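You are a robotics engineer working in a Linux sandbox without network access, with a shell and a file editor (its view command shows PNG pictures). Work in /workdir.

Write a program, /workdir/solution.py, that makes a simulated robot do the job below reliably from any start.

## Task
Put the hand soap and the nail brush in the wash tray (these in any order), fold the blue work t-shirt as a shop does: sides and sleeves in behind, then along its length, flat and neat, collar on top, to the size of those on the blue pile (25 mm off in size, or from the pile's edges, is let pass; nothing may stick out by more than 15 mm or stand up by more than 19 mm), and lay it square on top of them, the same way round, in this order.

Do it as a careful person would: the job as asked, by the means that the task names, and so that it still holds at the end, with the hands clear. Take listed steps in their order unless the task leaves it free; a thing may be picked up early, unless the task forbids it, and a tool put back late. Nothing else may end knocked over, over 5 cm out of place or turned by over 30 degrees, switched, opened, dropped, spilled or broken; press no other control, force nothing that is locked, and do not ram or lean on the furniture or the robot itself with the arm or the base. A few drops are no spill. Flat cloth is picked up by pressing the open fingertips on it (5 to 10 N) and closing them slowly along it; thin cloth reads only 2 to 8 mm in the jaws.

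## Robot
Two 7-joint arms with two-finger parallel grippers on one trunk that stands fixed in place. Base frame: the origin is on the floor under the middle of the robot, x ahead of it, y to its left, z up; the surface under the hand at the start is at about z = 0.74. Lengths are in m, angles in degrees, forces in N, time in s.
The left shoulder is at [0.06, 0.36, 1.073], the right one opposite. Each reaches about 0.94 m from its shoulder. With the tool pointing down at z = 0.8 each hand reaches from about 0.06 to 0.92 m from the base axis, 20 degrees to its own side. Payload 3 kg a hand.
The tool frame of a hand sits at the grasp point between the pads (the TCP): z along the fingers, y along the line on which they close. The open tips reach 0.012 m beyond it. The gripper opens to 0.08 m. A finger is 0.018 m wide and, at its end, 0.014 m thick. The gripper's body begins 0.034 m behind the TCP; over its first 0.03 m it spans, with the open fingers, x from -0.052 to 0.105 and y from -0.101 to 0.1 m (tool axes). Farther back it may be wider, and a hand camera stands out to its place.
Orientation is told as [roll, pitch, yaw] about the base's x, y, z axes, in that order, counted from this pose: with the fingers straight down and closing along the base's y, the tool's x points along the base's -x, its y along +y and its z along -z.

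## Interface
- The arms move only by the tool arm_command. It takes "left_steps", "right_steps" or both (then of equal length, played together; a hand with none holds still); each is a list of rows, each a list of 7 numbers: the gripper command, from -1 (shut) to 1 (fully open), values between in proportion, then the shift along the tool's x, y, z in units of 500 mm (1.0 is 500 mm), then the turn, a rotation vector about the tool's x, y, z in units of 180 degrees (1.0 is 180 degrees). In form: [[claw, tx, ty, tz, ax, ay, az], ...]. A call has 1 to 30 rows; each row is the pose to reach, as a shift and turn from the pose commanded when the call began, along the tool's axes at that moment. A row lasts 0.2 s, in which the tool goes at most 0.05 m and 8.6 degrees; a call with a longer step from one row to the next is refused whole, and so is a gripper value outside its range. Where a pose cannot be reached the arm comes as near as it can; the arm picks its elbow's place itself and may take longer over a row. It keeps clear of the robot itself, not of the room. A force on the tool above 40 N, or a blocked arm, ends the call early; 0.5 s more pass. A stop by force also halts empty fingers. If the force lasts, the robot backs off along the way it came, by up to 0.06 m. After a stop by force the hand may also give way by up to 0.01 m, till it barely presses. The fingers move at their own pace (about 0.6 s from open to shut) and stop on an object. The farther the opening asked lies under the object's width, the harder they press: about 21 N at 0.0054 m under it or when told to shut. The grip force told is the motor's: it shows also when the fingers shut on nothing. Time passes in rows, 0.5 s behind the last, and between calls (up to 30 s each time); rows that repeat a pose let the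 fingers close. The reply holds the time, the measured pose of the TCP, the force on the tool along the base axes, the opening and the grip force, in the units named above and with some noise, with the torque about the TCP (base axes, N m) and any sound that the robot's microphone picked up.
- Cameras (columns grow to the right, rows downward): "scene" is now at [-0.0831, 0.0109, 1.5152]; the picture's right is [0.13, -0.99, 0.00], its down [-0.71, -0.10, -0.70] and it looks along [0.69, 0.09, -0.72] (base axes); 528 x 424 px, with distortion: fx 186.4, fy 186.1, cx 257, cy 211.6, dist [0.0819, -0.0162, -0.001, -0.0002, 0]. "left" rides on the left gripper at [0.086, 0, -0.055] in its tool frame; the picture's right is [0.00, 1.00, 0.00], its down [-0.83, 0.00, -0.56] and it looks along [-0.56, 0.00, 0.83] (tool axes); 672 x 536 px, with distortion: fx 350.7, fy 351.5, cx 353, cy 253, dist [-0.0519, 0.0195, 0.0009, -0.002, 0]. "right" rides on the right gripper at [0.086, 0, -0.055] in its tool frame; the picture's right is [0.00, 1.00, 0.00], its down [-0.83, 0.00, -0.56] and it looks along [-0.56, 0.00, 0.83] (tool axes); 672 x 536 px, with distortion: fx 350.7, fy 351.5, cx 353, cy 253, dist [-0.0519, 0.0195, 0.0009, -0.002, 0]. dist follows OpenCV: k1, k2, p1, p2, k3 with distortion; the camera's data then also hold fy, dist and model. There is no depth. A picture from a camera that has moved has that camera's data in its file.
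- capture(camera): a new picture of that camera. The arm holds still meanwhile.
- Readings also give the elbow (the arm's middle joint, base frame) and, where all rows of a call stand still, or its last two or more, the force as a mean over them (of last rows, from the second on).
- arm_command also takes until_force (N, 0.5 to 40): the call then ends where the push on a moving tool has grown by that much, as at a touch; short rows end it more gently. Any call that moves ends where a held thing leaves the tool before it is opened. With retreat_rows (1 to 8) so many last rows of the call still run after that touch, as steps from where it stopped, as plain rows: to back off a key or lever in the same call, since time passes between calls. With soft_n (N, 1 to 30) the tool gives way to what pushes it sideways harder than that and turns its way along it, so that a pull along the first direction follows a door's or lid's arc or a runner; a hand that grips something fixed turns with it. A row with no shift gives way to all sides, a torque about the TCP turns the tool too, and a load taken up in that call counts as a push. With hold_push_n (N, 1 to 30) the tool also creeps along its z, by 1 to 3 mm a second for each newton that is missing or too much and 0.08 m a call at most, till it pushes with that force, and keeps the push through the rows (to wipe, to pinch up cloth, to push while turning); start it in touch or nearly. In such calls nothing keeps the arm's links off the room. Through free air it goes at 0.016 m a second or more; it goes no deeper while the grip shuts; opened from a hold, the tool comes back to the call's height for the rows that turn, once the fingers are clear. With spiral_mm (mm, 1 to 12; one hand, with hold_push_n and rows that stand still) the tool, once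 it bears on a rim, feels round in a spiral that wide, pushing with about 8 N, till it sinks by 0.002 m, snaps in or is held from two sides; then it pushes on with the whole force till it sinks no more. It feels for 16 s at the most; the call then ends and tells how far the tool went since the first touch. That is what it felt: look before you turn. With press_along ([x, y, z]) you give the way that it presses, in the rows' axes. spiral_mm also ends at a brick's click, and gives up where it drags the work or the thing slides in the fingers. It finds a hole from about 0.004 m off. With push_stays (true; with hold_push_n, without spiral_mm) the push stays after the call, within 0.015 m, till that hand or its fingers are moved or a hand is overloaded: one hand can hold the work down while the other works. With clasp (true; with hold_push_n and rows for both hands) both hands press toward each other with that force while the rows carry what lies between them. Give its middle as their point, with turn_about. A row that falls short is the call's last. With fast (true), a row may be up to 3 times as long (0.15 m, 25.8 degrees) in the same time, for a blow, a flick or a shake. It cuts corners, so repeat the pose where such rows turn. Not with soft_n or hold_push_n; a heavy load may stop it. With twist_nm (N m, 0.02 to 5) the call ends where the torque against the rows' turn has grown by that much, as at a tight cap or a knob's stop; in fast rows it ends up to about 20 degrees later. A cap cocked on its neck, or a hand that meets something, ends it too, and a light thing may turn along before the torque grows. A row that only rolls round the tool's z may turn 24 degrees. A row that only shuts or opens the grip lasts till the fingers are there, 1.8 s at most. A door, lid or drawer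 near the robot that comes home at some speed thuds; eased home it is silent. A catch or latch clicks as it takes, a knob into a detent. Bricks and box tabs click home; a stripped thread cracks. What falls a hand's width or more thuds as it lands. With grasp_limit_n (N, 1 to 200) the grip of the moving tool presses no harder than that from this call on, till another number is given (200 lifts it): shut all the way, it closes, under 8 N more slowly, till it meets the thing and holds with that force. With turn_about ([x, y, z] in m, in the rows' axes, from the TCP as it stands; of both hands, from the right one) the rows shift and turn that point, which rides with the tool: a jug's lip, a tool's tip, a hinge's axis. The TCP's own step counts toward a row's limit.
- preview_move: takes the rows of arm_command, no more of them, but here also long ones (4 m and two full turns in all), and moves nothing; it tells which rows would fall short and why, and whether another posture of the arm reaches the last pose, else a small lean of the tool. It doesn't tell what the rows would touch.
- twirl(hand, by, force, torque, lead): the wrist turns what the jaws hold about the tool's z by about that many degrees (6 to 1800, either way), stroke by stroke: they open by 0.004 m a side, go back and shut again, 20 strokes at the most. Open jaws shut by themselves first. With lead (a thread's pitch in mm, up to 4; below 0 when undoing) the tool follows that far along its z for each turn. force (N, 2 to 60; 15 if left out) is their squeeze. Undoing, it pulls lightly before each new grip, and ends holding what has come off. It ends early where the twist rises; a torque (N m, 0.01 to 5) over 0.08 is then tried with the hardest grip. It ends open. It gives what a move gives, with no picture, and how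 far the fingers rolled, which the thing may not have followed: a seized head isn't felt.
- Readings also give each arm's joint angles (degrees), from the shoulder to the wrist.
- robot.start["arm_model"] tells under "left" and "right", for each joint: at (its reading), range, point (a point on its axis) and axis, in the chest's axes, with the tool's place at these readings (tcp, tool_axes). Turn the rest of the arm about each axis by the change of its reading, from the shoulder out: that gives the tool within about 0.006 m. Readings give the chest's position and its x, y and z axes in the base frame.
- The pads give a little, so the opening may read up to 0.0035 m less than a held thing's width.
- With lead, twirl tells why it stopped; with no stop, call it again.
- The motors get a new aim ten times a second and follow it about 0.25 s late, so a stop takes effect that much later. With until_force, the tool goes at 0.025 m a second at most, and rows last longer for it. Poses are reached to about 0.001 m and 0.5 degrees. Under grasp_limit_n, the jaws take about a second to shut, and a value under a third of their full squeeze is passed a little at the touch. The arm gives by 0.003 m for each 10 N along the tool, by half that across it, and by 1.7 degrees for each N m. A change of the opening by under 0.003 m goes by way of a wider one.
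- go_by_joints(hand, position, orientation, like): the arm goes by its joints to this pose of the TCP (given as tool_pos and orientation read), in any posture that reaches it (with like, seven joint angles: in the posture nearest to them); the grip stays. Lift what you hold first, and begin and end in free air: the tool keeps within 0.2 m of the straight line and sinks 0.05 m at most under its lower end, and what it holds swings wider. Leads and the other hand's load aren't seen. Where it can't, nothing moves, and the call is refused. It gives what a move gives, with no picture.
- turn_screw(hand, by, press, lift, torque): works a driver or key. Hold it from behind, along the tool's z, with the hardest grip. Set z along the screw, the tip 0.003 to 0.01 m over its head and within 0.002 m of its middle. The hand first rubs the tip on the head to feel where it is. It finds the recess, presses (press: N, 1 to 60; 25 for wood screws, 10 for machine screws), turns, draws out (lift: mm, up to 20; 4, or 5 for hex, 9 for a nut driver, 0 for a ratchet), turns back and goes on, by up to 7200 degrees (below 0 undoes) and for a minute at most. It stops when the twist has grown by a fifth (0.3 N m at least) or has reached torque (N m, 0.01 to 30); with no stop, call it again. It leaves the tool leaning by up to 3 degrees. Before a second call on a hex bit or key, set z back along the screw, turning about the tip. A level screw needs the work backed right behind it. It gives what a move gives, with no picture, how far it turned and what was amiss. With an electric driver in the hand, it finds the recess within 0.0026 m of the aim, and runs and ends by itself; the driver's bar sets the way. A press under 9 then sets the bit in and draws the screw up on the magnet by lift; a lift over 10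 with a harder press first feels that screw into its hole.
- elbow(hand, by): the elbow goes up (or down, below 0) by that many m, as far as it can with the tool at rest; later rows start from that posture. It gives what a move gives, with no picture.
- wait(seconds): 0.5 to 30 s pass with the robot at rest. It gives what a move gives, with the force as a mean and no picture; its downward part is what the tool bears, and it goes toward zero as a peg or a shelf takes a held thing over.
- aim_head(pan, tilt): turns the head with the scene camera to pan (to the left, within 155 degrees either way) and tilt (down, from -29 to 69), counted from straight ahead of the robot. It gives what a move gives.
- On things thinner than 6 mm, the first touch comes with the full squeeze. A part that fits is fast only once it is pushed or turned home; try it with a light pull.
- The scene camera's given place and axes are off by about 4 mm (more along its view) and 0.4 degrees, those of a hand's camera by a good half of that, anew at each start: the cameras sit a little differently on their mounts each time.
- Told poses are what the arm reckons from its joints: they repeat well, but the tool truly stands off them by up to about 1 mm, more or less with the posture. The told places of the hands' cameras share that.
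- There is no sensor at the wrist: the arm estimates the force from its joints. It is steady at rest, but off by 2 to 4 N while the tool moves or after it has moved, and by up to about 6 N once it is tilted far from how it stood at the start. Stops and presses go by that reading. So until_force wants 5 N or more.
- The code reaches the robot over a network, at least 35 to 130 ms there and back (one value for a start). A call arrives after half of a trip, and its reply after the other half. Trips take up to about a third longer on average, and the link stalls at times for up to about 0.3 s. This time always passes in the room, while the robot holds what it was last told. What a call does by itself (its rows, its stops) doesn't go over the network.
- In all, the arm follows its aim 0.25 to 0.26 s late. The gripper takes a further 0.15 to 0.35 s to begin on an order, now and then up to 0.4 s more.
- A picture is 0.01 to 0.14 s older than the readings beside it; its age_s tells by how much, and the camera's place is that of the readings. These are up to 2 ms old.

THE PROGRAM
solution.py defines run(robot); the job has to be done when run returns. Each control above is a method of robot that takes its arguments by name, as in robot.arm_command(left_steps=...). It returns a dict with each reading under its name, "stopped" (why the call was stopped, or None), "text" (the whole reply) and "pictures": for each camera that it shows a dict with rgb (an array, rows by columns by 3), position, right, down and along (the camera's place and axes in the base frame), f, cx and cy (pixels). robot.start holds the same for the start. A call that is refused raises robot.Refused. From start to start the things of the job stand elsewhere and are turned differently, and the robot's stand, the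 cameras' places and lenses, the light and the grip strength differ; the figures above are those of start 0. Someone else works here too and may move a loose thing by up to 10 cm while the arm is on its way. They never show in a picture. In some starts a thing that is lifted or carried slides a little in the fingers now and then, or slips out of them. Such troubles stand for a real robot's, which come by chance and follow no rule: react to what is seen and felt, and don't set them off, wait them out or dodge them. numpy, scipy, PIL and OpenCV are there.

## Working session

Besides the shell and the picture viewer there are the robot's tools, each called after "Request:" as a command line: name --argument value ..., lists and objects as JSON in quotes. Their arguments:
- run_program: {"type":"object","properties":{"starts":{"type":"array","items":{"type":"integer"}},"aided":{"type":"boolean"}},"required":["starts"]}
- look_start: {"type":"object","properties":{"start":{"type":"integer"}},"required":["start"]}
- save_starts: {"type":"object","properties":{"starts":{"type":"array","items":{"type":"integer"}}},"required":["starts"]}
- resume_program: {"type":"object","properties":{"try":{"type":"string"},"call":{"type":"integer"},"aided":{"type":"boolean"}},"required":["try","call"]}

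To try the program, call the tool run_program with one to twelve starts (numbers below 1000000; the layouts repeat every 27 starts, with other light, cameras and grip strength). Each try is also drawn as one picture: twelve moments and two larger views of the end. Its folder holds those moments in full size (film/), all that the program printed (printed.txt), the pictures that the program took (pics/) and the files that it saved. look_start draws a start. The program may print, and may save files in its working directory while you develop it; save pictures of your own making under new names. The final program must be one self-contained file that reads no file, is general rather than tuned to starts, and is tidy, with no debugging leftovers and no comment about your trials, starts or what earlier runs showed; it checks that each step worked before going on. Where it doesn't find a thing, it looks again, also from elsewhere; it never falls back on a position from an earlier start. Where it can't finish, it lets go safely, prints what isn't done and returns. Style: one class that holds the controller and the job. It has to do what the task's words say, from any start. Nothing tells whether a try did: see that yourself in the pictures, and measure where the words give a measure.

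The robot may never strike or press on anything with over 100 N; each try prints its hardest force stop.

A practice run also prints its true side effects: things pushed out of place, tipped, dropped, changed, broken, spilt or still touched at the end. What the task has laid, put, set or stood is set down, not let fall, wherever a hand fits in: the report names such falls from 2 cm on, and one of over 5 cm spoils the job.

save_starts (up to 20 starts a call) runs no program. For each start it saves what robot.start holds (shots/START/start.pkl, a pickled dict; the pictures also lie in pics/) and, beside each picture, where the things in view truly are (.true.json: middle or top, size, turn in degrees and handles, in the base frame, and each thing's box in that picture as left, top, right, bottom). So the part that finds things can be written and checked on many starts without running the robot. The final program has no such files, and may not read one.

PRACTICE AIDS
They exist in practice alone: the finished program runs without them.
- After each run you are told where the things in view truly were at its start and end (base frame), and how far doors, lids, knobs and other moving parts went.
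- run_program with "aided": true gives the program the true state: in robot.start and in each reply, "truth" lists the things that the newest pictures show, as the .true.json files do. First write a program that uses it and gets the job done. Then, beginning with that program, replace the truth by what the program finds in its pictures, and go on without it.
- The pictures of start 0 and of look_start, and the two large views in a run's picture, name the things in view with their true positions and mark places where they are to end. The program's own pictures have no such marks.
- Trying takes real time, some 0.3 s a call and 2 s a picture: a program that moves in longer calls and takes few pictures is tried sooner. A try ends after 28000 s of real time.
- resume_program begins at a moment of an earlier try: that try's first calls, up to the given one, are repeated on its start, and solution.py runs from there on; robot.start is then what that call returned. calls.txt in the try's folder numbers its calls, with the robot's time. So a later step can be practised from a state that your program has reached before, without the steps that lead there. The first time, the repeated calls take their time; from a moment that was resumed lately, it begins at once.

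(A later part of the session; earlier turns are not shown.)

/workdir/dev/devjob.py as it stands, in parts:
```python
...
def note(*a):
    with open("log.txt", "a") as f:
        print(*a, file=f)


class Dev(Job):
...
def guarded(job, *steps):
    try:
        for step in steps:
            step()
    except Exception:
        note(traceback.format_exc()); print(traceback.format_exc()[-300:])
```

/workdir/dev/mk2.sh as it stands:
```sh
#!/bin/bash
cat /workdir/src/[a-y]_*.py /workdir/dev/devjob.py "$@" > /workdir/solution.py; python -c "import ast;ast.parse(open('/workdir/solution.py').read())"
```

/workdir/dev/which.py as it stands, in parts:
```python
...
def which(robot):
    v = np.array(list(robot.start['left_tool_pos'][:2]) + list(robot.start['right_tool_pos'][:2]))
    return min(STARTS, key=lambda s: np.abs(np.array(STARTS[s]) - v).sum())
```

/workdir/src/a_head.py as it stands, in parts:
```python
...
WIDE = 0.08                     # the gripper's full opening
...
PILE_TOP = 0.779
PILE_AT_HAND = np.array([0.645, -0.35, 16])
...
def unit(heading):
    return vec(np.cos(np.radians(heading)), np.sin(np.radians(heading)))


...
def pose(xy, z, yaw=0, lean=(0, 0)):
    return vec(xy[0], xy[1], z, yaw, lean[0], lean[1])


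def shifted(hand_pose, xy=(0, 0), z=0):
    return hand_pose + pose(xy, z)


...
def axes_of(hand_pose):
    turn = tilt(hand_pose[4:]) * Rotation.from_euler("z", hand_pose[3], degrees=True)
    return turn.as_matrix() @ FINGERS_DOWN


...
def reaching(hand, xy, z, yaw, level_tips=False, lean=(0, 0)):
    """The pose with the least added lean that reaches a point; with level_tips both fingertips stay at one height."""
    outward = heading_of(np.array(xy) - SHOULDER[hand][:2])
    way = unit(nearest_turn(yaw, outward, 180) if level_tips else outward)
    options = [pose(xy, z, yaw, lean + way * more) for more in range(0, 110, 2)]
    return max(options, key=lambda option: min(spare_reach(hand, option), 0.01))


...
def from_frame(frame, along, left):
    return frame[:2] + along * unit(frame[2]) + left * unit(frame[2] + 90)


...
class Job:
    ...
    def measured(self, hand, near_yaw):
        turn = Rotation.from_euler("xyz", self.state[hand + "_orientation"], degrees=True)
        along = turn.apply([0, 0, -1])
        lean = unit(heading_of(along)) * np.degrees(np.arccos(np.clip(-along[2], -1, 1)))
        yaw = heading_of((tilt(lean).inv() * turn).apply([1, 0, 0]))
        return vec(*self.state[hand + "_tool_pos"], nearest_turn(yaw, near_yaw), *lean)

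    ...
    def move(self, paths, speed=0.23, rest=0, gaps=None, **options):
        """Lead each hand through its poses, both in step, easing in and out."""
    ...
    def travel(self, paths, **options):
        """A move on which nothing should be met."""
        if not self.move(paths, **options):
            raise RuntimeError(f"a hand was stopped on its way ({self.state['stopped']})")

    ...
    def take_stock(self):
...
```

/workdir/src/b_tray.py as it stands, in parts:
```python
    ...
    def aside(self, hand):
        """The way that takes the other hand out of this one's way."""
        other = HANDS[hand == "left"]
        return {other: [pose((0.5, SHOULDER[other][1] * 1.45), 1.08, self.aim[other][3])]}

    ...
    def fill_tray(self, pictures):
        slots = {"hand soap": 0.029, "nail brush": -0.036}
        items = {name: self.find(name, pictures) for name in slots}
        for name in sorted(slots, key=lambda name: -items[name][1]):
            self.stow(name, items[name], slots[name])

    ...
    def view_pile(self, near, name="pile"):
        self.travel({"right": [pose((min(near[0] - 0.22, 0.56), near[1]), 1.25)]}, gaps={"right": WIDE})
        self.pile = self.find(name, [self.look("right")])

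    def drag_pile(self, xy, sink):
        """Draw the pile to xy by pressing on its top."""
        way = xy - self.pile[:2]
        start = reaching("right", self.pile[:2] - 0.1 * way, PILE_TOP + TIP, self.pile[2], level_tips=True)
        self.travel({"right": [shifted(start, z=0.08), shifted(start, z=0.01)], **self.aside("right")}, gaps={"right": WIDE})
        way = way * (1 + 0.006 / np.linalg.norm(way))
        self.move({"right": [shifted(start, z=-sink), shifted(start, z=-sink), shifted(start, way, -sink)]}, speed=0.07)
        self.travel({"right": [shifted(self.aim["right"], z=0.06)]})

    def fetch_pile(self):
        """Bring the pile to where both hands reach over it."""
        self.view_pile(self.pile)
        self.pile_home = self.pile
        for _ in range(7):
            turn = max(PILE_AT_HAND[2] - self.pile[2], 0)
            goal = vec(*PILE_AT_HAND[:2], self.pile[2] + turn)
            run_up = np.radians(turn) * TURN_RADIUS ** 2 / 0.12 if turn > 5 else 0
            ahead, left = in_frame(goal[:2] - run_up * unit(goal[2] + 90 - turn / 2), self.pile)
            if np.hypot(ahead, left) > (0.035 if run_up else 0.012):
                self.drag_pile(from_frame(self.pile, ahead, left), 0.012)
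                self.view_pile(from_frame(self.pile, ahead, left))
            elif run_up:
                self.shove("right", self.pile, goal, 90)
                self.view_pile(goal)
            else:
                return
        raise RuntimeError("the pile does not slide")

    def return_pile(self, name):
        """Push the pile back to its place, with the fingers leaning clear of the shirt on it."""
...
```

Request:
run_program --starts '[0,3,5,8]' --aided true

```text
start 0: the program ran to its end; ended at 122 s after 62 calls; force stops 2, the hardest at 40 N; side effects: shop pile was pushed out of place; picture: runs/019_start0/film.png
truly, at the start (base frame, m): hand soap middle [0.604, -0.107, 0.752], turned -89.0 degrees; wash tray top [0.695, 0.33, 0.744], turned -90.0 degrees; nail brush middle [0.621, -0.206, 0.753], turned -115.0 degrees; blue work t-shirt middle [0.768, -0.025, 0.764], its own corners (two of the hem, then the upper outer ends) [[0.737, 0.151, 0.75], [0.764, 0.064, 0.741], [0.823, 0.102, 0.741], [0.798, 0.022, 0.784]], the middle of its top edge [0.762, 0.011, 0.776], 22% lying open; wash tray middle [0.695, 0.33, 0.751], turned -90.0 degrees; folded blue t-shirt middle [0.803, -0.542, 0.769], turned -97.0 degrees; folded blue t-shirt middle [0.807, -0.555, 0.749], turned -99.0 degrees
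truly, at the end (base frame, m): hand soap middle [0.604, -0.107, 0.752], turned -89.0 degrees; wash tray top [0.695, 0.33, 0.744], turned -90.0 degrees; nail brush middle [0.621, -0.206, 0.753], turned -115.0 degrees; blue work t-shirt middle [0.768, -0.025, 0.764], its own corners (two of the hem, then the upper outer ends) [[0.737, 0.151, 0.75], [0.764, 0.064, 0.741], [0.823, 0.102, 0.741], [0.798, 0.022, 0.784]], the middle of its top edge [0.762, 0.011, 0.776], 22% lying open; wash tray middle [0.695, 0.33, 0.751], turned -90.0 degrees

start 3: the program ran to its end; ended at 127 s after 65 calls; force stops 3, the hardest at 40 N; side effects: shop pile was pushed out of place; picture: runs/019_start3/film.png
truly, at the start (base frame, m): hand soap middle [0.617, -0.145, 0.752], turned -98.0 degrees; wash tray top [0.695, 0.33, 0.744], turned -90.0 degrees; nail brush middle [0.69, -0.271, 0.753], turned -102.0 degrees; blue work t-shirt middle [0.768, -0.025, 0.764], its own corners (two of the hem, then the upper outer ends) [[0.737, 0.15, 0.75], [0.764, 0.064, 0.741], [0.823, 0.102, 0.741], [0.798, 0.021, 0.784]], the middle of its top edge [0.762, 0.011, 0.776], 22% lying open; wash tray middle [0.695, 0.33, 0.751], turned -90.0 degrees
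truly, at the end (base frame, m): hand soap middle [0.617, -0.145, 0.752], turned -98.0 degrees; wash tray top [0.695, 0.33, 0.744], turned -90.0 degrees; nail brush middle [0.69, -0.271, 0.753], turned -102.0 degrees; blue work t-shirt middle [0.768, -0.025, 0.764], its own corners (two of the hem, then the upper outer ends) [[0.737, 0.15, 0.75], [0.764, 0.064, 0.741], [0.823, 0.102, 0.741], [0.798, 0.021, 0.784]], the middle of its top edge [0.762, 0.011, 0.776], 22% lying open; wash tray middle [0.695, 0.33, 0.751], turned -90.0 degrees

start 5: the program ran to its end; ended at 125 s after 65 calls; force stops 3, the hardest at 40 N; side effects: shop pile was pushed out of place; picture: runs/019_start5/film.png
truly, at the start (base frame, m): hand soap middle [0.675, -0.236, 0.752], turned -81.0 degrees; wash tray top [0.695, 0.33, 0.744], turned -90.0 degrees; nail brush middle [0.591, -0.269, 0.753], turned -115.0 degrees; blue work t-shirt middle [0.768, -0.025, 0.764], its own corners (two of the hem, then the upper outer ends) [[0.737, 0.15, 0.75], [0.764, 0.064, 0.741], [0.823, 0.102, 0.741], [0.798, 0.021, 0.784]], the middle of its top edge [0.762, 0.011, 0.776], 22% lying open; wash tray middle [0.695, 0.33, 0.751], turned -90.0 degrees
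truly, at the end (base frame, m): hand soap middle [0.675, -0.236, 0.752], turned -81.0 degrees; wash tray top [0.695, 0.33, 0.744], turned -90.0 degrees; nail brush middle [0.591, -0.269, 0.753], turned -115.0 degrees; blue work t-shirt middle [0.768, -0.025, 0.764], its own corners (two of the hem, then the upper outer ends) [[0.737, 0.15, 0.75], [0.764, 0.064, 0.741], [0.823, 0.102, 0.741], [0.798, 0.021, 0.784]], the middle of its top edge [0.762, 0.011, 0.776], 22% lying open; wash tray middle [0.695, 0.33, 0.751], turned -90.0 degrees

start 8: the program ran to its end; ended at 87 s after 44 calls; force stops 4, the hardest at 40 N; side effects: shop pile was pushed out of place; picture: runs/019_start8/film.png
truly, at the start (base frame, m): hand soap middle [0.609, -0.075, 0.752], turned -69.0 degrees; wash tray top [0.695, 0.33, 0.744], turned -90.0 degrees; nail brush middle [0.633, -0.225, 0.753], turned -119.0 degrees; blue work t-shirt middle [0.768, -0.025, 0.764], its own corners (two of the hem, then the upper outer ends) [[0.737, 0.15, 0.75], [0.764, 0.064, 0.741], [0.823, 0.102, 0.741], [0.798, 0.021, 0.784]], the middle of its top edge [0.762, 0.011, 0.776], 22% lying open; wash tray middle [0.695, 0.33, 0.751], turned -90.0 degrees; folded blue t-shirt middle [0.776, -0.525, 0.769], turned -78.0 degrees; folded blue t-shirt middle [0.781, -0.526, 0.749], turned -81.0 degrees
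truly, at the end (base frame, m): hand soap middle [0.609, -0.075, 0.752], turned -69.0 degrees; wash tray top [0.695, 0.33, 0.744], turned -90.0 degrees; nail brush middle [0.633, -0.225, 0.753], turned -119.0 degrees; blue work t-shirt middle [0.768, -0.025, 0.764], its own corners (two of the hem, then the upper outer ends) [[0.737, 0.15, 0.75], [0.764, 0.064, 0.741], [0.823, 0.102, 0.741], [0.798, 0.021, 0.784]], the middle of its top edge [0.762, 0.011, 0.776], 22% lying open; wash tray middle [0.695, 0.33, 0.751], turned -90.0 degrees
```

```bash
cd /workdir; for s in 0 3 5 8; do echo == $s; grep -E "spot pile|STOP|OFF|Error" runs/019_start$s/log.txt | grep -v " 0.8[34]. *\] " | cut -c1-110 | head -18 ; done
```

```text
== 0
   spot pile [ 0.785 -0.54  -7.125  0.347  0.276]
   spot pile [ 0.786 -0.543 -7.125  0.347  0.281]
      r [ 0.723 -0.559  0.788] [-7.  0. -0.] op 0.0799 F [2.0, 1.4, 7.8]  OFF [ 0.002  0.001  0.005  0.325  0.
   spot pile [ 0.779 -0.545 -6.911  0.345  0.281]
#12 t=21.2 r=36 go>drag_pile  STOP stopped in row 5 (right hand): the force on the tool passed its limit 
      r [ 0.777 -0.546  0.79 ] [-7.  0.  0.] op 0.0799 F [-1.9, -0.4, 1.8]  OFF [-0.026  0.005  0.007 -0.189  
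   spot pile [ 0.781 -0.546 -6.52   0.347  0.281]
#17 t=32.4 r=55 go>drag_pile  STOP stopped in row 12 (right hand): the force on the tool passed its limit
      r [ 0.701 -0.555  0.79 ] [-7.  0. -0.] op 0.0799 F [-1.6, -1.3, 1.8]  OFF [ 0.034  0.004  0.007 -0.18   
   spot pile [ 0.758 -0.548 -6.242  0.344  0.28 ]
   spot pile [ 0.761 -0.496 -2.684  0.345  0.28 ]
   spot pile [ 0.759 -0.57  -5.44   0.345  0.277]
   spot pile [  0.835  -0.58  -14.47    0.344   0.28 ]
      r [ 0.85  -0.428  0.907] [ 69.  -4. -18.] op 0.0799 F [-0.9, 0.4, 0.7]  OFF [-0.029 -0.015  0.12  -6.545
      r [ 0.851 -0.426  0.892] [ 70.  -4. -18.] op 0.0799 F [-0.3, 0.7, 0.4]  OFF [-0.027 -0.013  0.135 -5.49 
      r [ 0.851 -0.426  0.88 ] [ 70.  -4. -18.] op 0.0799 F [-0.4, -0.2, 0.5]  OFF [-0.017  0.026  0.123 -5.10
      r [ 0.852 -0.415  0.89 ] [ 70.  -4. -18.] op 0.0799 F [0.5, -0.4, 1.3]  OFF [-0.003 -0.004 -0.074  0.03 
   spot pile [  0.834  -0.58  -14.036   0.344   0.28 ]
== 3
   spot pile [  0.806  -0.535 -11.31    0.35    0.28 ]
   spot pile [  0.806  -0.537 -11.482   0.349   0.284]
#7 t=11.7 r=23 go>drag_pile  STOP stopped in row 11 (right hand): the force on the tool passed its limit
      r [ 0.747 -0.552  0.789] [-12.   0.  -0.] op 0.0799 F [-0.7, 0.5, 1.7]  OFF [ 0.024  0.007  0.009 -0.018
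   spot pile [  0.791  -0.539 -11.768   0.347   0.283]
#12 t=21.8 r=39 go>drag_pile  STOP stopped in row 5 (right hand): the force on the tool passed its limit 
      r [ 0.798 -0.545  0.789] [-12.   0.   0.] op 0.0799 F [0.4, -0.4, 0.4]  OFF [-0.005  0.009  0.009 -0.132
   spot pile [  0.794  -0.541 -11.31    0.347   0.283]
#17 t=32.2 r=55 go>drag_pile  STOP stopped in row 7 (right hand): the force on the tool passed its limit 
      r [ 0.788 -0.541  0.789] [-11.   0.  -0.] op 0.0799 F [-1.9, -0.2, 3.1]  OFF [ 0.121  0.017  0.009  0.31
   spot pile None
   spot pile None
   spot pile [  0.791  -0.538 -11.31    0.347   0.278]
   spot pile [ 0.798 -0.483 -8.13   0.348  0.284]
   spot pile [ 0.788 -0.569 -7.125  0.347  0.28 ]
   spot pile [  0.838  -0.581 -11.889   0.347   0.283]
      r [ 0.853 -0.422  0.9  ] [ 73.  -4. -18.] op 0.0799 F [0.9, -2.2, -1.0]  OFF [-0.021 -0.012  0.113 -5.13
      r [ 0.854 -0.421  0.886] [ 73.  -4. -18.] op 0.0799 F [1.1, -0.4, -0.7]  OFF [-0.02  -0.011  0.129 -4.63
== 5
   spot pile [  0.794  -0.518 -10.305   0.351   0.281]
   spot pile [ 0.793 -0.521 -9.462  0.351  0.285]
#7 t=11.1 r=19 go>drag_pile  STOP stopped in row 8 (right hand): the force on the tool passed its limit 
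      r [ 0.781 -0.527  0.789] [-9.  0. -0.] op 0.08 F [-0.6, -2.2, 1.3]  OFF [ 0.059  0.032  0.012  0.062  0.
   spot pile [ 0.788 -0.521 -9.752  0.35   0.286]
#12 t=21.2 r=35 go>drag_pile  STOP stopped in row 5 (right hand): the force on the tool passed its limit 
      r [ 0.788 -0.518  0.789] [-10.   0.  -0.] op 0.08 F [-1.3, -1.5, 0.6]  OFF [-0.013  0.035  0.012  0.052 
   spot pile [ 0.789 -0.523 -9.462  0.351  0.285]
#17 t=31.7 r=50 go>drag_pile  STOP stopped in row 7 (right hand): the force on the tool passed its limit 
      r [ 0.786 -0.524  0.789] [-10.   0.  -0.] op 0.08 F [-2.9, 0.5, 3.5]  OFF [ 0.119  0.034  0.012 -0.038  
   spot pile None
   spot pile None
   spot pile [  0.788  -0.519 -10.784   0.351   0.28 ]
   spot pile [ 0.792 -0.462 -7.125  0.351  0.285]
      r [ 0.81  -0.287  0.785] [ 83.  -3. -20.] op 0.08 F [-0.7, -0.6, 0.8]  OFF [-0.004  0.001 -0.002  0.453 
   spot pile [ 0.78  -0.569 -4.611  0.349  0.279]
      r [ 0.68  -0.45   0.761] [-15.  20.  -5.] op 0.08 F [-4.9, -2.5, 6.4]  OFF [ 0.     0.001  0.004 -0.222 
   spot pile [  0.835  -0.577 -14.036   0.349   0.283]
== 8
   spot pile [ 0.761 -0.531 11.634  0.352  0.278]
   spot pile [ 0.761 -0.532 11.31   0.352  0.281]
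#7 t=10.3 r=19 go>drag_pile  STOP stopped in row 7 (right hand): the force on the tool passed its limit 
      r [ 0.752 -0.537  0.789] [11.  0.  0.] op 0.0799 F [-4.0, 0.1, 4.3]  OFF [ 0.033  0.023  0.009 -0.21   0
   spot pile [ 0.759 -0.533 11.31   0.352  0.282]
#12 t=20.1 r=34 go>drag_pile  STOP stopped in row 5 (right hand): the force on the tool passed its limit 
      r [ 0.756 -0.532  0.79 ] [11.  0.  0.] op 0.0799 F [-2.3, -1.0, 2.1]  OFF [-0.045  0.019  0.01  -0.01   
   spot pile [ 0.76  -0.534 12.095  0.353  0.282]
#17 t=29.9 r=49 go>drag_pile  STOP stopped in row 6 (right hand): the force on the tool passed its limit 
      r [ 0.756 -0.534  0.789] [12.  0.  0.] op 0.0799 F [-2.4, 1.4, 3.2]  OFF [ 0.092  0.024  0.009 -0.294  0
   spot pile [ 0.755 -0.536 12.529  0.351  0.281]
      r [ 0.787 -0.699  0.791] [103.  -0.   0.] op 0.0799 F [-0.4, -0.8, 0.0]  OFF [-0.004  0.003  0.006  0.17
      r [ 0.787 -0.698  0.782] [103.  -0.   0.] op 0.0799 F [-0.2, -1.4, -0.3]  OFF [-0.005  0.003  0.027  0.1
   spot pile [ 0.742 -0.487 14.744  0.352  0.282]
   spot pile [ 0.753 -0.593  0.     0.351  0.275]
#35 t=70.5 r=112 return_pile>shove  STOP stopped in row 6 (right hand): the force on the tool passed its limit
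      r [ 0.596 -0.553  0.759] [-3. 20. -1.] op 0.0799 F [-0.4, 1.0, -1.1]  OFF [-0.05  -0.008  0.002  2.639  
   spot pile [ 0.778 -0.596  0.     0.349  0.277]
```

```bash
cd /workdir; cat > dev/r7.py <<'E'

def run(robot):
    n = which(robot)
    lean, gap, target = {0: (0, WIDE, 15), 3: (12, WIDE, 15), 5: (-12, WIDE, 15), 8: (0, 0, 15), 4: (12, WIDE, 21)}[n]
    j = Dev(robot)
    j.view_pile((0.8, -0.5))
    start = pose(j.pile[:2] - (0.05, 0), 0.795, 0, (lean, 0))
    j.travel({"right": [shifted(start, z=0.05), start]}, gaps={"right": gap})
    A = axes_of(start)
    def step(d, rows=1):
        s = robot.arm_command(right_steps=[[2 * gap / WIDE - 1, *(np.array(d) * (k + 1) / rows @ A / 0.5), 0, 0, 0] for k in range(rows)])
        note(d, rows, s["right_tool_pos"], s["right_force"], s["right_ft_torque"], s["stopped"] or "")
        return s
    def press():
        for k in range(14):
            if step((0, 0, -0.002))["right_force"][2] > target: break
    press()
    for k in range(8): step((-0.003, 0, 0))
    for rows in (15, 8, 4, 2):
        if step((-0.03, 0, 0), rows)["stopped"]: press()
    j.state = step((0, 0, 0.06), 3); j.aim["right"] = j.measured("right", 0)
    j.view_pile((0.7, -0.5))
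E
dev/mk2.sh dev/which.py dev/r7.py
```

```text
(no output)
```

Request:
run_program --starts '[0,3,8,4]' --aided true

```text
start 0: the program ran to its end; ended at 32 s after 26 calls; force stops 0; side effects: shop pile was pushed out of place; picture: runs/020_start0/film.png
truly, at the start (base frame, m): hand soap middle [0.604, -0.107, 0.752], turned -89.0 degrees; wash tray top [0.695, 0.33, 0.744], turned -90.0 degrees; nail brush middle [0.621, -0.206, 0.753], turned -115.0 degrees; blue work t-shirt middle [0.768, -0.025, 0.764], its own corners (two of the hem, then the upper outer ends) [[0.737, 0.151, 0.75], [0.764, 0.064, 0.741], [0.823, 0.102, 0.741], [0.798, 0.022, 0.784]], the middle of its top edge [0.762, 0.011, 0.776], 22% lying open; wash tray middle [0.695, 0.33, 0.751], turned -90.0 degrees; folded blue t-shirt middle [0.803, -0.542, 0.769], turned -97.0 degrees; folded blue t-shirt middle [0.807, -0.555, 0.749], turned -99.0 degrees
truly, at the end (base frame, m): hand soap middle [0.604, -0.107, 0.752], turned -89.0 degrees; wash tray top [0.695, 0.33, 0.744], turned -90.0 degrees; nail brush middle [0.621, -0.206, 0.753], turned -115.0 degrees; blue work t-shirt middle [0.768, -0.025, 0.764], its own corners (two of the hem, then the upper outer ends) [[0.737, 0.151, 0.75], [0.764, 0.064, 0.741], [0.823, 0.102, 0.741], [0.798, 0.022, 0.784]], the middle of its top edge [0.762, 0.011, 0.776], 22% lying open; wash tray middle [0.695, 0.33, 0.751], turned -90.0 degrees

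start 3: the program ran to its end; ended at 34 s after 25 calls; force stops 0; side effects: shop pile was pushed out of place; picture: runs/020_start3/film.png
truly, at the start (base frame, m): hand soap middle [0.617, -0.145, 0.752], turned -98.0 degrees; wash tray top [0.695, 0.33, 0.744], turned -90.0 degrees; nail brush middle [0.69, -0.271, 0.753], turned -102.0 degrees; blue work t-shirt middle [0.768, -0.025, 0.764], its own corners (two of the hem, then the upper outer ends) [[0.737, 0.15, 0.75], [0.764, 0.064, 0.741], [0.823, 0.102, 0.741], [0.798, 0.021, 0.784]], the middle of its top edge [0.762, 0.011, 0.776], 22% lying open; wash tray middle [0.695, 0.33, 0.751], turned -90.0 degrees
truly, at the end (base frame, m): hand soap middle [0.617, -0.145, 0.752], turned -98.0 degrees; wash tray top [0.695, 0.33, 0.744], turned -90.0 degrees; nail brush middle [0.69, -0.271, 0.753], turned -102.0 degrees; blue work t-shirt middle [0.768, -0.025, 0.764], its own corners (two of the hem, then the upper outer ends) [[0.737, 0.15, 0.75], [0.764, 0.064, 0.741], [0.823, 0.102, 0.741], [0.798, 0.021, 0.784]], the middle of its top edge [0.762, 0.011, 0.776], 22% lying open; wash tray middle [0.695, 0.33, 0.751], turned -90.0 degrees

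start 8: the program ran to its end; ended at 32 s after 26 calls; force stops 0; side effects: shop pile was pushed out of place; picture: runs/020_start8/film.png
truly, at the start (base frame, m): hand soap middle [0.609, -0.075, 0.752], turned -69.0 degrees; wash tray top [0.695, 0.33, 0.744], turned -90.0 degrees; nail brush middle [0.633, -0.225, 0.753], turned -119.0 degrees; blue work t-shirt middle [0.768, -0.025, 0.764], its own corners (two of the hem, then the upper outer ends) [[0.737, 0.15, 0.75], [0.764, 0.064, 0.741], [0.823, 0.102, 0.741], [0.798, 0.021, 0.784]], the middle of its top edge [0.762, 0.011, 0.776], 22% lying open; wash tray middle [0.695, 0.33, 0.751], turned -90.0 degrees; folded blue t-shirt middle [0.776, -0.525, 0.769], turned -78.0 degrees; folded blue t-shirt middle [0.781, -0.526, 0.749], turned -81.0 degrees
truly, at the end (base frame, m): hand soap middle [0.609, -0.075, 0.752], turned -69.0 degrees; wash tray top [0.695, 0.33, 0.744], turned -90.0 degrees; nail brush middle [0.633, -0.225, 0.753], turned -119.0 degrees; blue work t-shirt middle [0.768, -0.025, 0.764], its own corners (two of the hem, then the upper outer ends) [[0.737, 0.15, 0.75], [0.764, 0.064, 0.741], [0.823, 0.102, 0.741], [0.798, 0.021, 0.784]], the middle of its top edge [0.762, 0.011, 0.776], 22% lying open; wash tray middle [0.695, 0.33, 0.751], turned -90.0 degrees

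start 4: the program ran to its end; ended at 34 s after 27 calls; force stops 0; side effects: shop pile was pushed out of place; picture: runs/020_start4/film.png
truly, at the start (base frame, m): hand soap middle [0.667, -0.247, 0.752], turned -103.0 degrees; wash tray top [0.695, 0.33, 0.744], turned -90.0 degrees; nail brush middle [0.585, -0.322, 0.753], turned -85.0 degrees; blue work t-shirt middle [0.768, -0.025, 0.764], its own corners (two of the hem, then the upper outer ends) [[0.737, 0.15, 0.75], [0.764, 0.064, 0.741], [0.823, 0.102, 0.741], [0.798, 0.021, 0.784]], the middle of its top edge [0.762, 0.011, 0.776], 22% lying open; wash tray middle [0.695, 0.33, 0.751], turned -90.0 degrees
truly, at the end (base frame, m): hand soap middle [0.667, -0.247, 0.752], turned -103.0 degrees; wash tray top [0.695, 0.33, 0.744], turned -90.0 degrees; nail brush middle [0.585, -0.322, 0.753], turned -85.0 degrees; blue work t-shirt middle [0.768, -0.025, 0.764], its own corners (two of the hem, then the upper outer ends) [[0.737, 0.15, 0.75], [0.764, 0.064, 0.741], [0.823, 0.102, 0.741], [0.798, 0.021, 0.784]], the middle of its top edge [0.762, 0.011, 0.776], 22% lying open; wash tray middle [0.695, 0.33, 0.751], turned -90.0 degrees
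```

```bash
cd /workdir; for s in 0 3 8 4; do echo == $s; grep -E "^\(|spot" runs/020_start$s/log.txt | cut -c1-125 | tail -n +4; done
```

```text
== 0
(0, 0, -0.002) 1 [0.7363, -0.5415, 0.7907] [-2.2, 0.4, 3.3] [-0.1, -0.16, -0.14] 
(0, 0, -0.002) 1 [0.7362, -0.5413, 0.7891] [-3.4, 1.4, 7.1] [-0.16, -0.07, -0.15] 
(0, 0, -0.002) 1 [0.7358, -0.5414, 0.7882] [-2.0, 1.1, 5.7] [-0.12, -0.08, -0.19] 
(0, 0, -0.002) 1 [0.7358, -0.5414, 0.7878] [-3.8, 1.1, 9.8] [-0.07, 0.04, -0.16] 
(0, 0, -0.002) 1 [0.7358, -0.5414, 0.7876] [-5.4, 1.5, 13.0] [-0.04, 0.05, -0.13] 
(0, 0, -0.002) 1 [0.7358, -0.5414, 0.7875] [-6.6, 2.2, 15.3] [-0.03, 0.07, -0.14] 
(-0.003, 0, 0) 1 [0.7358, -0.5414, 0.7876] [3.4, 1.4, 13.8] [0.0, 0.08, -0.14] 
(-0.003, 0, 0) 1 [0.734, -0.5411, 0.7874] [7.6, -0.1, 14.0] [0.04, 0.02, -0.21] 
(-0.003, 0, 0) 1 [0.7315, -0.5411, 0.7877] [8.7, -0.2, 13.9] [0.09, 0.04, -0.12] 
(-0.003, 0, 0) 1 [0.7279, -0.5412, 0.7877] [7.9, 0.0, 14.5] [-0.07, 0.12, -0.03] 
(-0.003, 0, 0) 1 [0.7247, -0.5413, 0.7876] [4.3, 0.7, 17.1] [-0.1, 0.03, 0.02] 
(-0.003, 0, 0) 1 [0.7214, -0.5412, 0.7876] [6.5, 0.4, 14.9] [-0.11, 0.09, 0.03] 
(-0.003, 0, 0) 1 [0.719, -0.5411, 0.7876] [6.4, 2.1, 13.7] [-0.08, 0.14, -0.03] 
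(-0.003, 0, 0) 1 [0.7157, -0.5413, 0.7875] [6.0, 0.5, 14.0] [-0.06, 0.07, 0.02] 
(-0.03, 0, 0) 15 [0.6865, -0.5417, 0.7876] [5.8, 0.4, 14.5] [0.07, -0.01, -0.15] 
(-0.03, 0, 0) 8 [0.6564, -0.5419, 0.7874] [5.8, 1.2, 15.3] [0.07, -0.12, -0.18] 
(-0.03, 0, 0) 4 [0.6263, -0.5414, 0.7874] [6.9, 1.5, 15.7] [-0.14, 0.12, -0.07] 
(-0.03, 0, 0) 2 [0.5966, -0.5416, 0.7875] [7.0, 0.3, 15.2] [-0.05, 0.13, -0.17] 
(0, 0, 0.06) 3 [0.5913, -0.542, 0.8386] [-1.1, 0.6, -1.4] [-0.12, -0.24, -0.29] 
   spot pile [ 0.666 -0.544 -6.34   0.348  0.279]
== 3
(0, 0, -0.002) 1 [0.7571, -0.5353, 0.7897] [-2.2, 0.7, 7.5] [0.0, 0.39, 0.1] 
(0, 0, -0.002) 1 [0.7574, -0.5354, 0.7892] [-4.2, 0.4, 9.5] [0.02, 0.33, 0.14] 
(0, 0, -0.002) 1 [0.7575, -0.5356, 0.789] [-4.1, 1.0, 12.7] [-0.01, 0.31, 0.24] 
(0, 0, -0.002) 1 [0.7575, -0.5356, 0.7888] [-5.0, 1.4, 14.5] [0.08, 0.39, 0.17] 
(0, 0, -0.002) 1 [0.7575, -0.5356, 0.7886] [-6.5, 1.5, 17.6] [0.04, 0.41, 0.15] 
(-0.003, 0, 0) 1 [0.7574, -0.5356, 0.7887] [-0.6, 1.3, 15.7] [0.06, 0.21, 0.11] 
(-0.003, 0, 0) 1 [0.7571, -0.5356, 0.7889] [8.8, -0.8, 13.8] [0.14, 0.2, 0.08] 
(-0.003, 0, 0) 1 [0.7532, -0.5352, 0.7887] [8.3, -0.7, 13.9] [0.13, 0.29, 0.07] 
(-0.003, 0, 0) 1 [0.7499, -0.5349, 0.7888] [6.2, 0.1, 13.5] [0.13, 0.25, 0.02] 
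(-0.003, 0, 0) 1 [0.7483, -0.5348, 0.7887] [10.3, 0.4, 13.9] [0.16, 0.08, -0.15] 
(-0.003, 0, 0) 1 [0.7443, -0.5346, 0.7888] [7.1, 2.0, 13.8] [-0.1, 0.23, -0.01] 
(-0.003, 0, 0) 1 [0.741, -0.5345, 0.7887] [6.2, 1.6, 13.3] [-0.2, 0.35, 0.07] 
(-0.003, 0, 0) 1 [0.7382, -0.5344, 0.7887] [7.2, 2.3, 13.8] [-0.16, 0.09, -0.04] 
(-0.03, 0, 0) 15 [0.7087, -0.535, 0.7888] [6.8, 1.3, 15.4] [0.01, 0.28, -0.05] 
(-0.03, 0, 0) 8 [0.6795, -0.5351, 0.7887] [10.0, 1.7, 15.9] [-0.15, 0.23, -0.08] 
(-0.03, 0, 0) 4 [0.6491, -0.5352, 0.7886] [9.7, -0.2, 16.0] [0.25, 0.62, -0.02] 
(-0.03, 0, 0) 2 [0.6191, -0.5353, 0.7885] [8.5, 2.1, 19.0] [0.04, 0.2, -0.1] 
(0, 0, 0.06) 3 [0.6146, -0.535, 0.8399] [-0.7, -0.2, -0.9] [-0.1, 0.0, 0.15] 
   spot pile [  0.667  -0.538 -11.129   0.351   0.283]
== 8
(0, 0, -0.002) 1 [0.7115, -0.5311, 0.7902] [-2.8, -0.3, 3.6] [0.14, -0.34, -0.18] 
(0, 0, -0.002) 1 [0.7112, -0.5309, 0.7888] [-3.9, 0.0, 5.7] [0.13, -0.36, -0.15] 
(0, 0, -0.002) 1 [0.7112, -0.5308, 0.7883] [-4.6, 0.0, 7.4] [0.15, -0.38, -0.18] 
(0, 0, -0.002) 1 [0.7109, -0.5309, 0.7878] [-6.0, 0.2, 10.4] [0.22, -0.35, -0.18] 
(0, 0, -0.002) 1 [0.7109, -0.5309, 0.7874] [-7.9, 0.7, 14.3] [0.21, -0.32, -0.15] 
(0, 0, -0.002) 1 [0.7109, -0.5309, 0.7873] [-9.0, 0.8, 16.9] [0.23, -0.3, -0.14] 
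(-0.003, 0, 0) 1 [0.7109, -0.5309, 0.7875] [0.1, 0.6, 14.7] [0.18, -0.28, -0.2] 
(-0.003, 0, 0) 1 [0.7089, -0.5309, 0.7871] [4.5, -0.6, 11.4] [0.21, -0.2, -0.12] 
(-0.003, 0, 0) 1 [0.706, -0.5308, 0.7875] [3.4, 0.7, 13.3] [0.08, -0.16, -0.18] 
(-0.003, 0, 0) 1 [0.7041, -0.5312, 0.7875] [4.2, 1.5, 12.7] [0.14, -0.19, -0.18] 
(-0.003, 0, 0) 1 [0.7014, -0.531, 0.7876] [4.0, 0.1, 14.2] [0.15, -0.11, -0.12] 
(-0.003, 0, 0) 1 [0.6983, -0.5308, 0.7873] [5.3, -0.2, 13.8] [0.09, -0.18, -0.12] 
(-0.003, 0, 0) 1 [0.6947, -0.5308, 0.7875] [3.8, -0.2, 12.7] [0.1, -0.2, -0.11] 
(-0.003, 0, 0) 1 [0.692, -0.5309, 0.7875] [6.0, -0.7, 13.1] [0.16, -0.29, -0.09] 
(-0.03, 0, 0) 15 [0.6623, -0.5311, 0.7875] [7.4, -0.1, 13.3] [0.3, -0.05, -0.19] 
(-0.03, 0, 0) 8 [0.6309, -0.5312, 0.7874] [3.4, 0.9, 15.7] [0.21, -0.05, -0.08] 
(-0.03, 0, 0) 4 [0.6021, -0.5311, 0.7875] [4.2, 0.2, 16.2] [0.3, -0.25, -0.26] 
(-0.03, 0, 0) 2 [0.5723, -0.5313, 0.7874] [7.4, -0.4, 11.8] [0.34, -0.09, -0.08] 
(0, 0, 0.06) 3 [0.5666, -0.5311, 0.8395] [-2.9, -0.9, -2.4] [0.24, -0.37, -0.25] 
   spot pile [ 0.626 -0.53  10.85   0.354  0.282]
== 4
(0, 0, -0.002) 1 [0.7292, -0.5427, 0.7911] [-0.8, 3.7, 3.0] [-0.3, -0.05, 0.18] 
(0, 0, -0.002) 1 [0.729, -0.5426, 0.7896] [-5.7, 5.0, 11.1] [-0.29, 0.09, 0.24] 
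(0, 0, -0.002) 1 [0.7289, -0.5426, 0.7893] [-2.2, 3.7, 8.7] [-0.28, -0.04, 0.23] 
(0, 0, -0.002) 1 [0.7288, -0.5426, 0.7892] [-6.6, 4.0, 12.4] [-0.3, -0.08, 0.19] 
(0, 0, -0.002) 1 [0.7288, -0.5426, 0.7891] [-7.9, 4.4, 15.9] [-0.24, 0.06, 0.17] 
(0, 0, -0.002) 1 [0.7288, -0.5426, 0.7889] [-9.4, 4.7, 19.9] [-0.16, 0.09, 0.2] 
(0, 0, -0.002) 1 [0.7288, -0.5426, 0.7888] [-11.0, 4.6, 23.8] [-0.08, 0.11, 0.24] 
(-0.003, 0, 0) 1 [0.7287, -0.5426, 0.7889] [-2.8, 3.3, 21.5] [-0.04, -0.03, 0.22] 
(-0.003, 0, 0) 1 [0.7286, -0.5426, 0.789] [5.6, 3.6, 19.2] [0.01, -0.13, 0.11] 
(-0.003, 0, 0) 1 [0.7262, -0.5426, 0.7889] [9.5, 2.9, 18.7] [0.02, -0.1, -0.17] 
(-0.003, 0, 0) 1 [0.7227, -0.5426, 0.789] [10.0, 2.8, 20.0] [0.38, 0.0, -0.16] 
(-0.003, 0, 0) 1 [0.7201, -0.543, 0.7892] [7.9, 2.9, 19.0] [0.26, -0.2, -0.03] 
(-0.003, 0, 0) 1 [0.7173, -0.5431, 0.789] [9.1, 2.2, 19.5] [0.23, 0.0, -0.05] 
(-0.003, 0, 0) 1 [0.7145, -0.5429, 0.7891] [11.8, 2.4, 18.6] [0.1, 0.03, -0.04] 
(-0.003, 0, 0) 1 [0.7106, -0.543, 0.7888] [7.2, 1.9, 19.7] [0.17, 0.03, 0.04] 
(-0.03, 0, 0) 15 [0.6818, -0.543, 0.7887] [8.4, 0.8, 18.6] [0.18, -0.19, -0.14] 
(-0.03, 0, 0) 8 [0.6514, -0.5433, 0.7888] [8.7, 1.5, 19.6] [0.28, -0.1, -0.23] 
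(-0.03, 0, 0) 4 [0.6225, -0.5432, 0.7888] [12.1, 2.7, 20.4] [0.14, -0.1, 0.11] 
(-0.03, 0, 0) 2 [0.5915, -0.5433, 0.7888] [10.9, 3.3, 21.5] [0.03, -0.04, -0.17] 
(0, 0, 0.06) 3 [0.5855, -0.5421, 0.8365] [-0.8, 3.2, 0.8] [-0.33, -0.24, 0.07] 
   spot pile [ 0.64  -0.543 -4.086  0.349  0.28 ]
```

```bash
cd /workdir
python - <<'E'
s=open('src/b_tray.py').read()
i=s.index("    def drag_pile(self"); k=s.index("    def fetch_pile")
s=s[:i]+'''    def drag_pile(self, xy):
        """Draw the pile to xy by pressing on its top."""
        way, yaw = xy - self.pile[:2], self.pile[2] + 20
        press = reaching("right", from_frame(self.pile, -0.02, 0), PILE_TOP - 0.001, yaw, level_tips=True, lean=12 * unit(yaw))
        self.travel({"right": [shifted(press, z=0.09), shifted(press, z=0.02)], **self.aside("right")}, gaps={"right": WIDE})
        if self.move({"right": [press]}, speed=0.02):
            self.aim["right"] = press
            self.move({"right": [shifted(press, way * (1.03 + 0.005 / np.linalg.norm(way)))]}, speed=0.06)
        self.travel({"right": [shifted(self.aim["right"], z=0.07)]})

'''+s[k:]
s=s.replace("self.drag_pile(from_frame(self.pile, ahead, left), 0.012)","self.drag_pile(from_frame(self.pile, ahead, left))")
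s=s.replace("(0.035 if run_up else 0.012)","(0.03 if run_up else 0.02)")
open('src/b_tray.py','w').write(s)
E
cat > dev/r6.py <<'E'

def run(robot):
    PILE_AT_HAND[1] -= 0.09
    j = Dev(robot)
    guarded(j, lambda: j.fill_tray(j.take_stock()), j.fetch_pile, lambda: j.return_pile("pile"))
    note("home", j.pile_home)
E
dev/mk2.sh dev/r6.py
```

```text
(no output)
```

Request:
run_program --starts '[12,8,7,0]' --aided true

```text
start 12: the program ran to its end; ended at 153 s after 84 calls; force stops 1, the hardest at 40 N; side effects: shop pile was pushed out of place; picture: runs/021_start12/film.png
truly, at the start (base frame, m): hand soap middle [0.681, -0.228, 0.752], turned -87.0 degrees; wash tray top [0.695, 0.33, 0.744], turned -90.0 degrees; nail brush middle [0.59, -0.306, 0.753], turned -72.0 degrees; blue work t-shirt middle [0.768, -0.025, 0.764], its own corners (two of the hem, then the upper outer ends) [[0.737, 0.15, 0.75], [0.764, 0.064, 0.741], [0.823, 0.102, 0.741], [0.798, 0.021, 0.784]], the middle of its top edge [0.762, 0.011, 0.776], 22% lying open; wash tray middle [0.695, 0.33, 0.751], turned -90.0 degrees; folded blue t-shirt middle [0.853, -0.525, 0.769], turned -104.0 degrees; folded blue t-shirt middle [0.854, -0.529, 0.749], turned -106.0 degrees
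truly, at the end (base frame, m): hand soap middle [0.724, 0.33, 0.756], turned -90.0 degrees; wash tray top [0.695, 0.33, 0.744], turned -90.0 degrees; nail brush middle [0.659, 0.33, 0.757], turned -90.0 degrees; blue work t-shirt middle [0.768, -0.026, 0.764], its own corners (two of the hem, then the upper outer ends) [[0.736, 0.149, 0.751], [0.764, 0.064, 0.741], [0.823, 0.102, 0.741], [0.799, 0.018, 0.783]], the middle of its top edge [0.762, 0.011, 0.776], 22% lying open; folded blue t-shirt middle [0.79, -0.46, 0.769], turned -94.0 degrees; folded blue t-shirt middle [0.797, -0.471, 0.749], turned -96.0 degrees; wash tray middle [0.695, 0.33, 0.751], turned -90.0 degrees
^^^^^^^^^
  File "solution.py", line 457, in view_pile
    self.pile = self.find(name, [self.look("right")])
                ~~~~~~~~~^^^^^^^^^^^^^^^^^^^^^^^^^^^^
  File "solution.py", line 302, in find
    raise RuntimeError(f"the {name} is not to be seen")
RuntimeError: the pile is not to be seen

start 8: the program ran to its end; ended at 190 s after 97 calls; force stops 4, the hardest at 40 N; side effects: none; picture: runs/021_start8/film.png
truly, at the start (base frame, m): hand soap middle [0.609, -0.075, 0.752], turned -69.0 degrees; wash tray top [0.695, 0.33, 0.744], turned -90.0 degrees; nail brush middle [0.633, -0.225, 0.753], turned -119.0 degrees; blue work t-shirt middle [0.768, -0.025, 0.764], its own corners (two of the hem, then the upper outer ends) [[0.737, 0.15, 0.75], [0.764, 0.064, 0.741], [0.823, 0.102, 0.741], [0.798, 0.021, 0.784]], the middle of its top edge [0.762, 0.011, 0.776], 22% lying open; wash tray middle [0.695, 0.33, 0.751], turned -90.0 degrees; folded blue t-shirt middle [0.776, -0.525, 0.769], turned -78.0 degrees; folded blue t-shirt middle [0.781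, -0.526, 0.749], turned -81.0 degrees
truly, at the end (base frame, m): hand soap middle [0.724, 0.329, 0.756], turned -90.0 degrees; wash tray top [0.695, 0.33, 0.744], turned -90.0 degrees; nail brush middle [0.663, 0.329, 0.757], turned -90.0 degrees; blue work t-shirt middle [0.768, -0.025, 0.764], its own corners (two of the hem, then the upper outer ends) [[0.737, 0.15, 0.75], [0.764, 0.064, 0.741], [0.823, 0.102, 0.741], [0.798, 0.021, 0.784]], the middle of its top edge [0.762, 0.011, 0.776], 22% lying open; wash tray middle [0.695, 0.33, 0.751], turned -90.0 degrees

start 7: the program ran to its end; ended at 159 s after 87 calls; force stops 3, the hardest at 40 N; side effects: none; picture: runs/021_start7/film.png
truly, at the start (base frame, m): hand soap middle [0.593, -0.199, 0.752], turned -76.0 degrees; wash tray top [0.695, 0.33, 0.744], turned -90.0 degrees; nail brush middle [0.585, -0.336, 0.753], turned -104.0 degrees; blue work t-shirt middle [0.768, -0.025, 0.764], its own corners (two of the hem, then the upper outer ends) [[0.737, 0.15, 0.75], [0.764, 0.064, 0.741], [0.823, 0.102, 0.741], [0.798, 0.021, 0.784]], the middle of its top edge [0.762, 0.011, 0.776], 22% lying open; wash tray middle [0.695, 0.33, 0.751], turned -90.0 degrees; folded blue t-shirt middle [0.831, -0.421, 0.769], turned -96.0 degrees
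truly, at the end (base frame, m): hand soap middle [0.723, 0.324, 0.756], turned -90.0 degrees; wash tray top [0.695, 0.33, 0.744], turned -90.0 degrees; nail brush middle [0.656, 0.328, 0.757], turned -90.0 degrees; blue work t-shirt middle [0.768, -0.025, 0.764], its own corners (two of the hem, then the upper outer ends) [[0.737, 0.15, 0.75], [0.764, 0.064, 0.741], [0.823, 0.102, 0.741], [0.798, 0.021, 0.784]], the middle of its top edge [0.762, 0.011, 0.776], 22% lying open; folded blue t-shirt middle [0.801, -0.391, 0.769], turned -91.0 degrees; folded blue t-shirt middle [0.808, -0.4, 0.749], turned -94.0 degrees; wash tray middle [0.695, 0.33, 0.751], turned -90.0 degrees
^^^^^^^^^
  File "solution.py", line 457, in view_pile
    self.pile = self.find(name, [self.look("right")])
                ~~~~~~~~~^^^^^^^^^^^^^^^^^^^^^^^^^^^^
  File "solution.py", line 302, in find
    raise RuntimeError(f"the {name} is not to be seen")
RuntimeError: the pile is not to be seen

start 0: the program ran to its end; ended at 176 s after 86 calls; force stops 4, the hardest at 40 N; side effects: none; picture: runs/021_start0/film.png
truly, at the start (base frame, m): hand soap middle [0.604, -0.107, 0.752], turned -89.0 degrees; wash tray top [0.695, 0.33, 0.744], turned -90.0 degrees; nail brush middle [0.621, -0.206, 0.753], turned -115.0 degrees; blue work t-shirt middle [0.768, -0.025, 0.764], its own corners (two of the hem, then the upper outer ends) [[0.737, 0.151, 0.75], [0.764, 0.064, 0.741], [0.823, 0.102, 0.741], [0.798, 0.022, 0.784]], the middle of its top edge [0.762, 0.011, 0.776], 22% lying open; wash tray middle [0.695, 0.33, 0.751], turned -90.0 degrees; folded blue t-shirt middle [0.803, -0.542, 0.769], turned -97.0 degrees; folded blue t-shirt middle [0.807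, -0.555, 0.749], turned -99.0 degrees
truly, at the end (base frame, m): hand soap middle [0.725, 0.331, 0.756], turned -90.0 degrees; wash tray top [0.695, 0.33, 0.744], turned -90.0 degrees; nail brush middle [0.661, 0.331, 0.757], turned -90.0 degrees; blue work t-shirt middle [0.768, -0.025, 0.764], its own corners (two of the hem, then the upper outer ends) [[0.737, 0.15, 0.75], [0.764, 0.064, 0.741], [0.823, 0.102, 0.741], [0.799, 0.019, 0.784]], the middle of its top edge [0.762, 0.011, 0.776], 22% lying open; wash tray middle [0.695, 0.33, 0.751], turned -90.0 degrees
ake_stock()), j.fetch_pile, lambda: j.return_pile("pile"))
                                                                          ~~~~~~~~~~~~~^^^^^^^^
  File "solution.py", line 499, in return_pile
    raise RuntimeError("the pile does not slide back")
RuntimeError: the pile does not slide back
```

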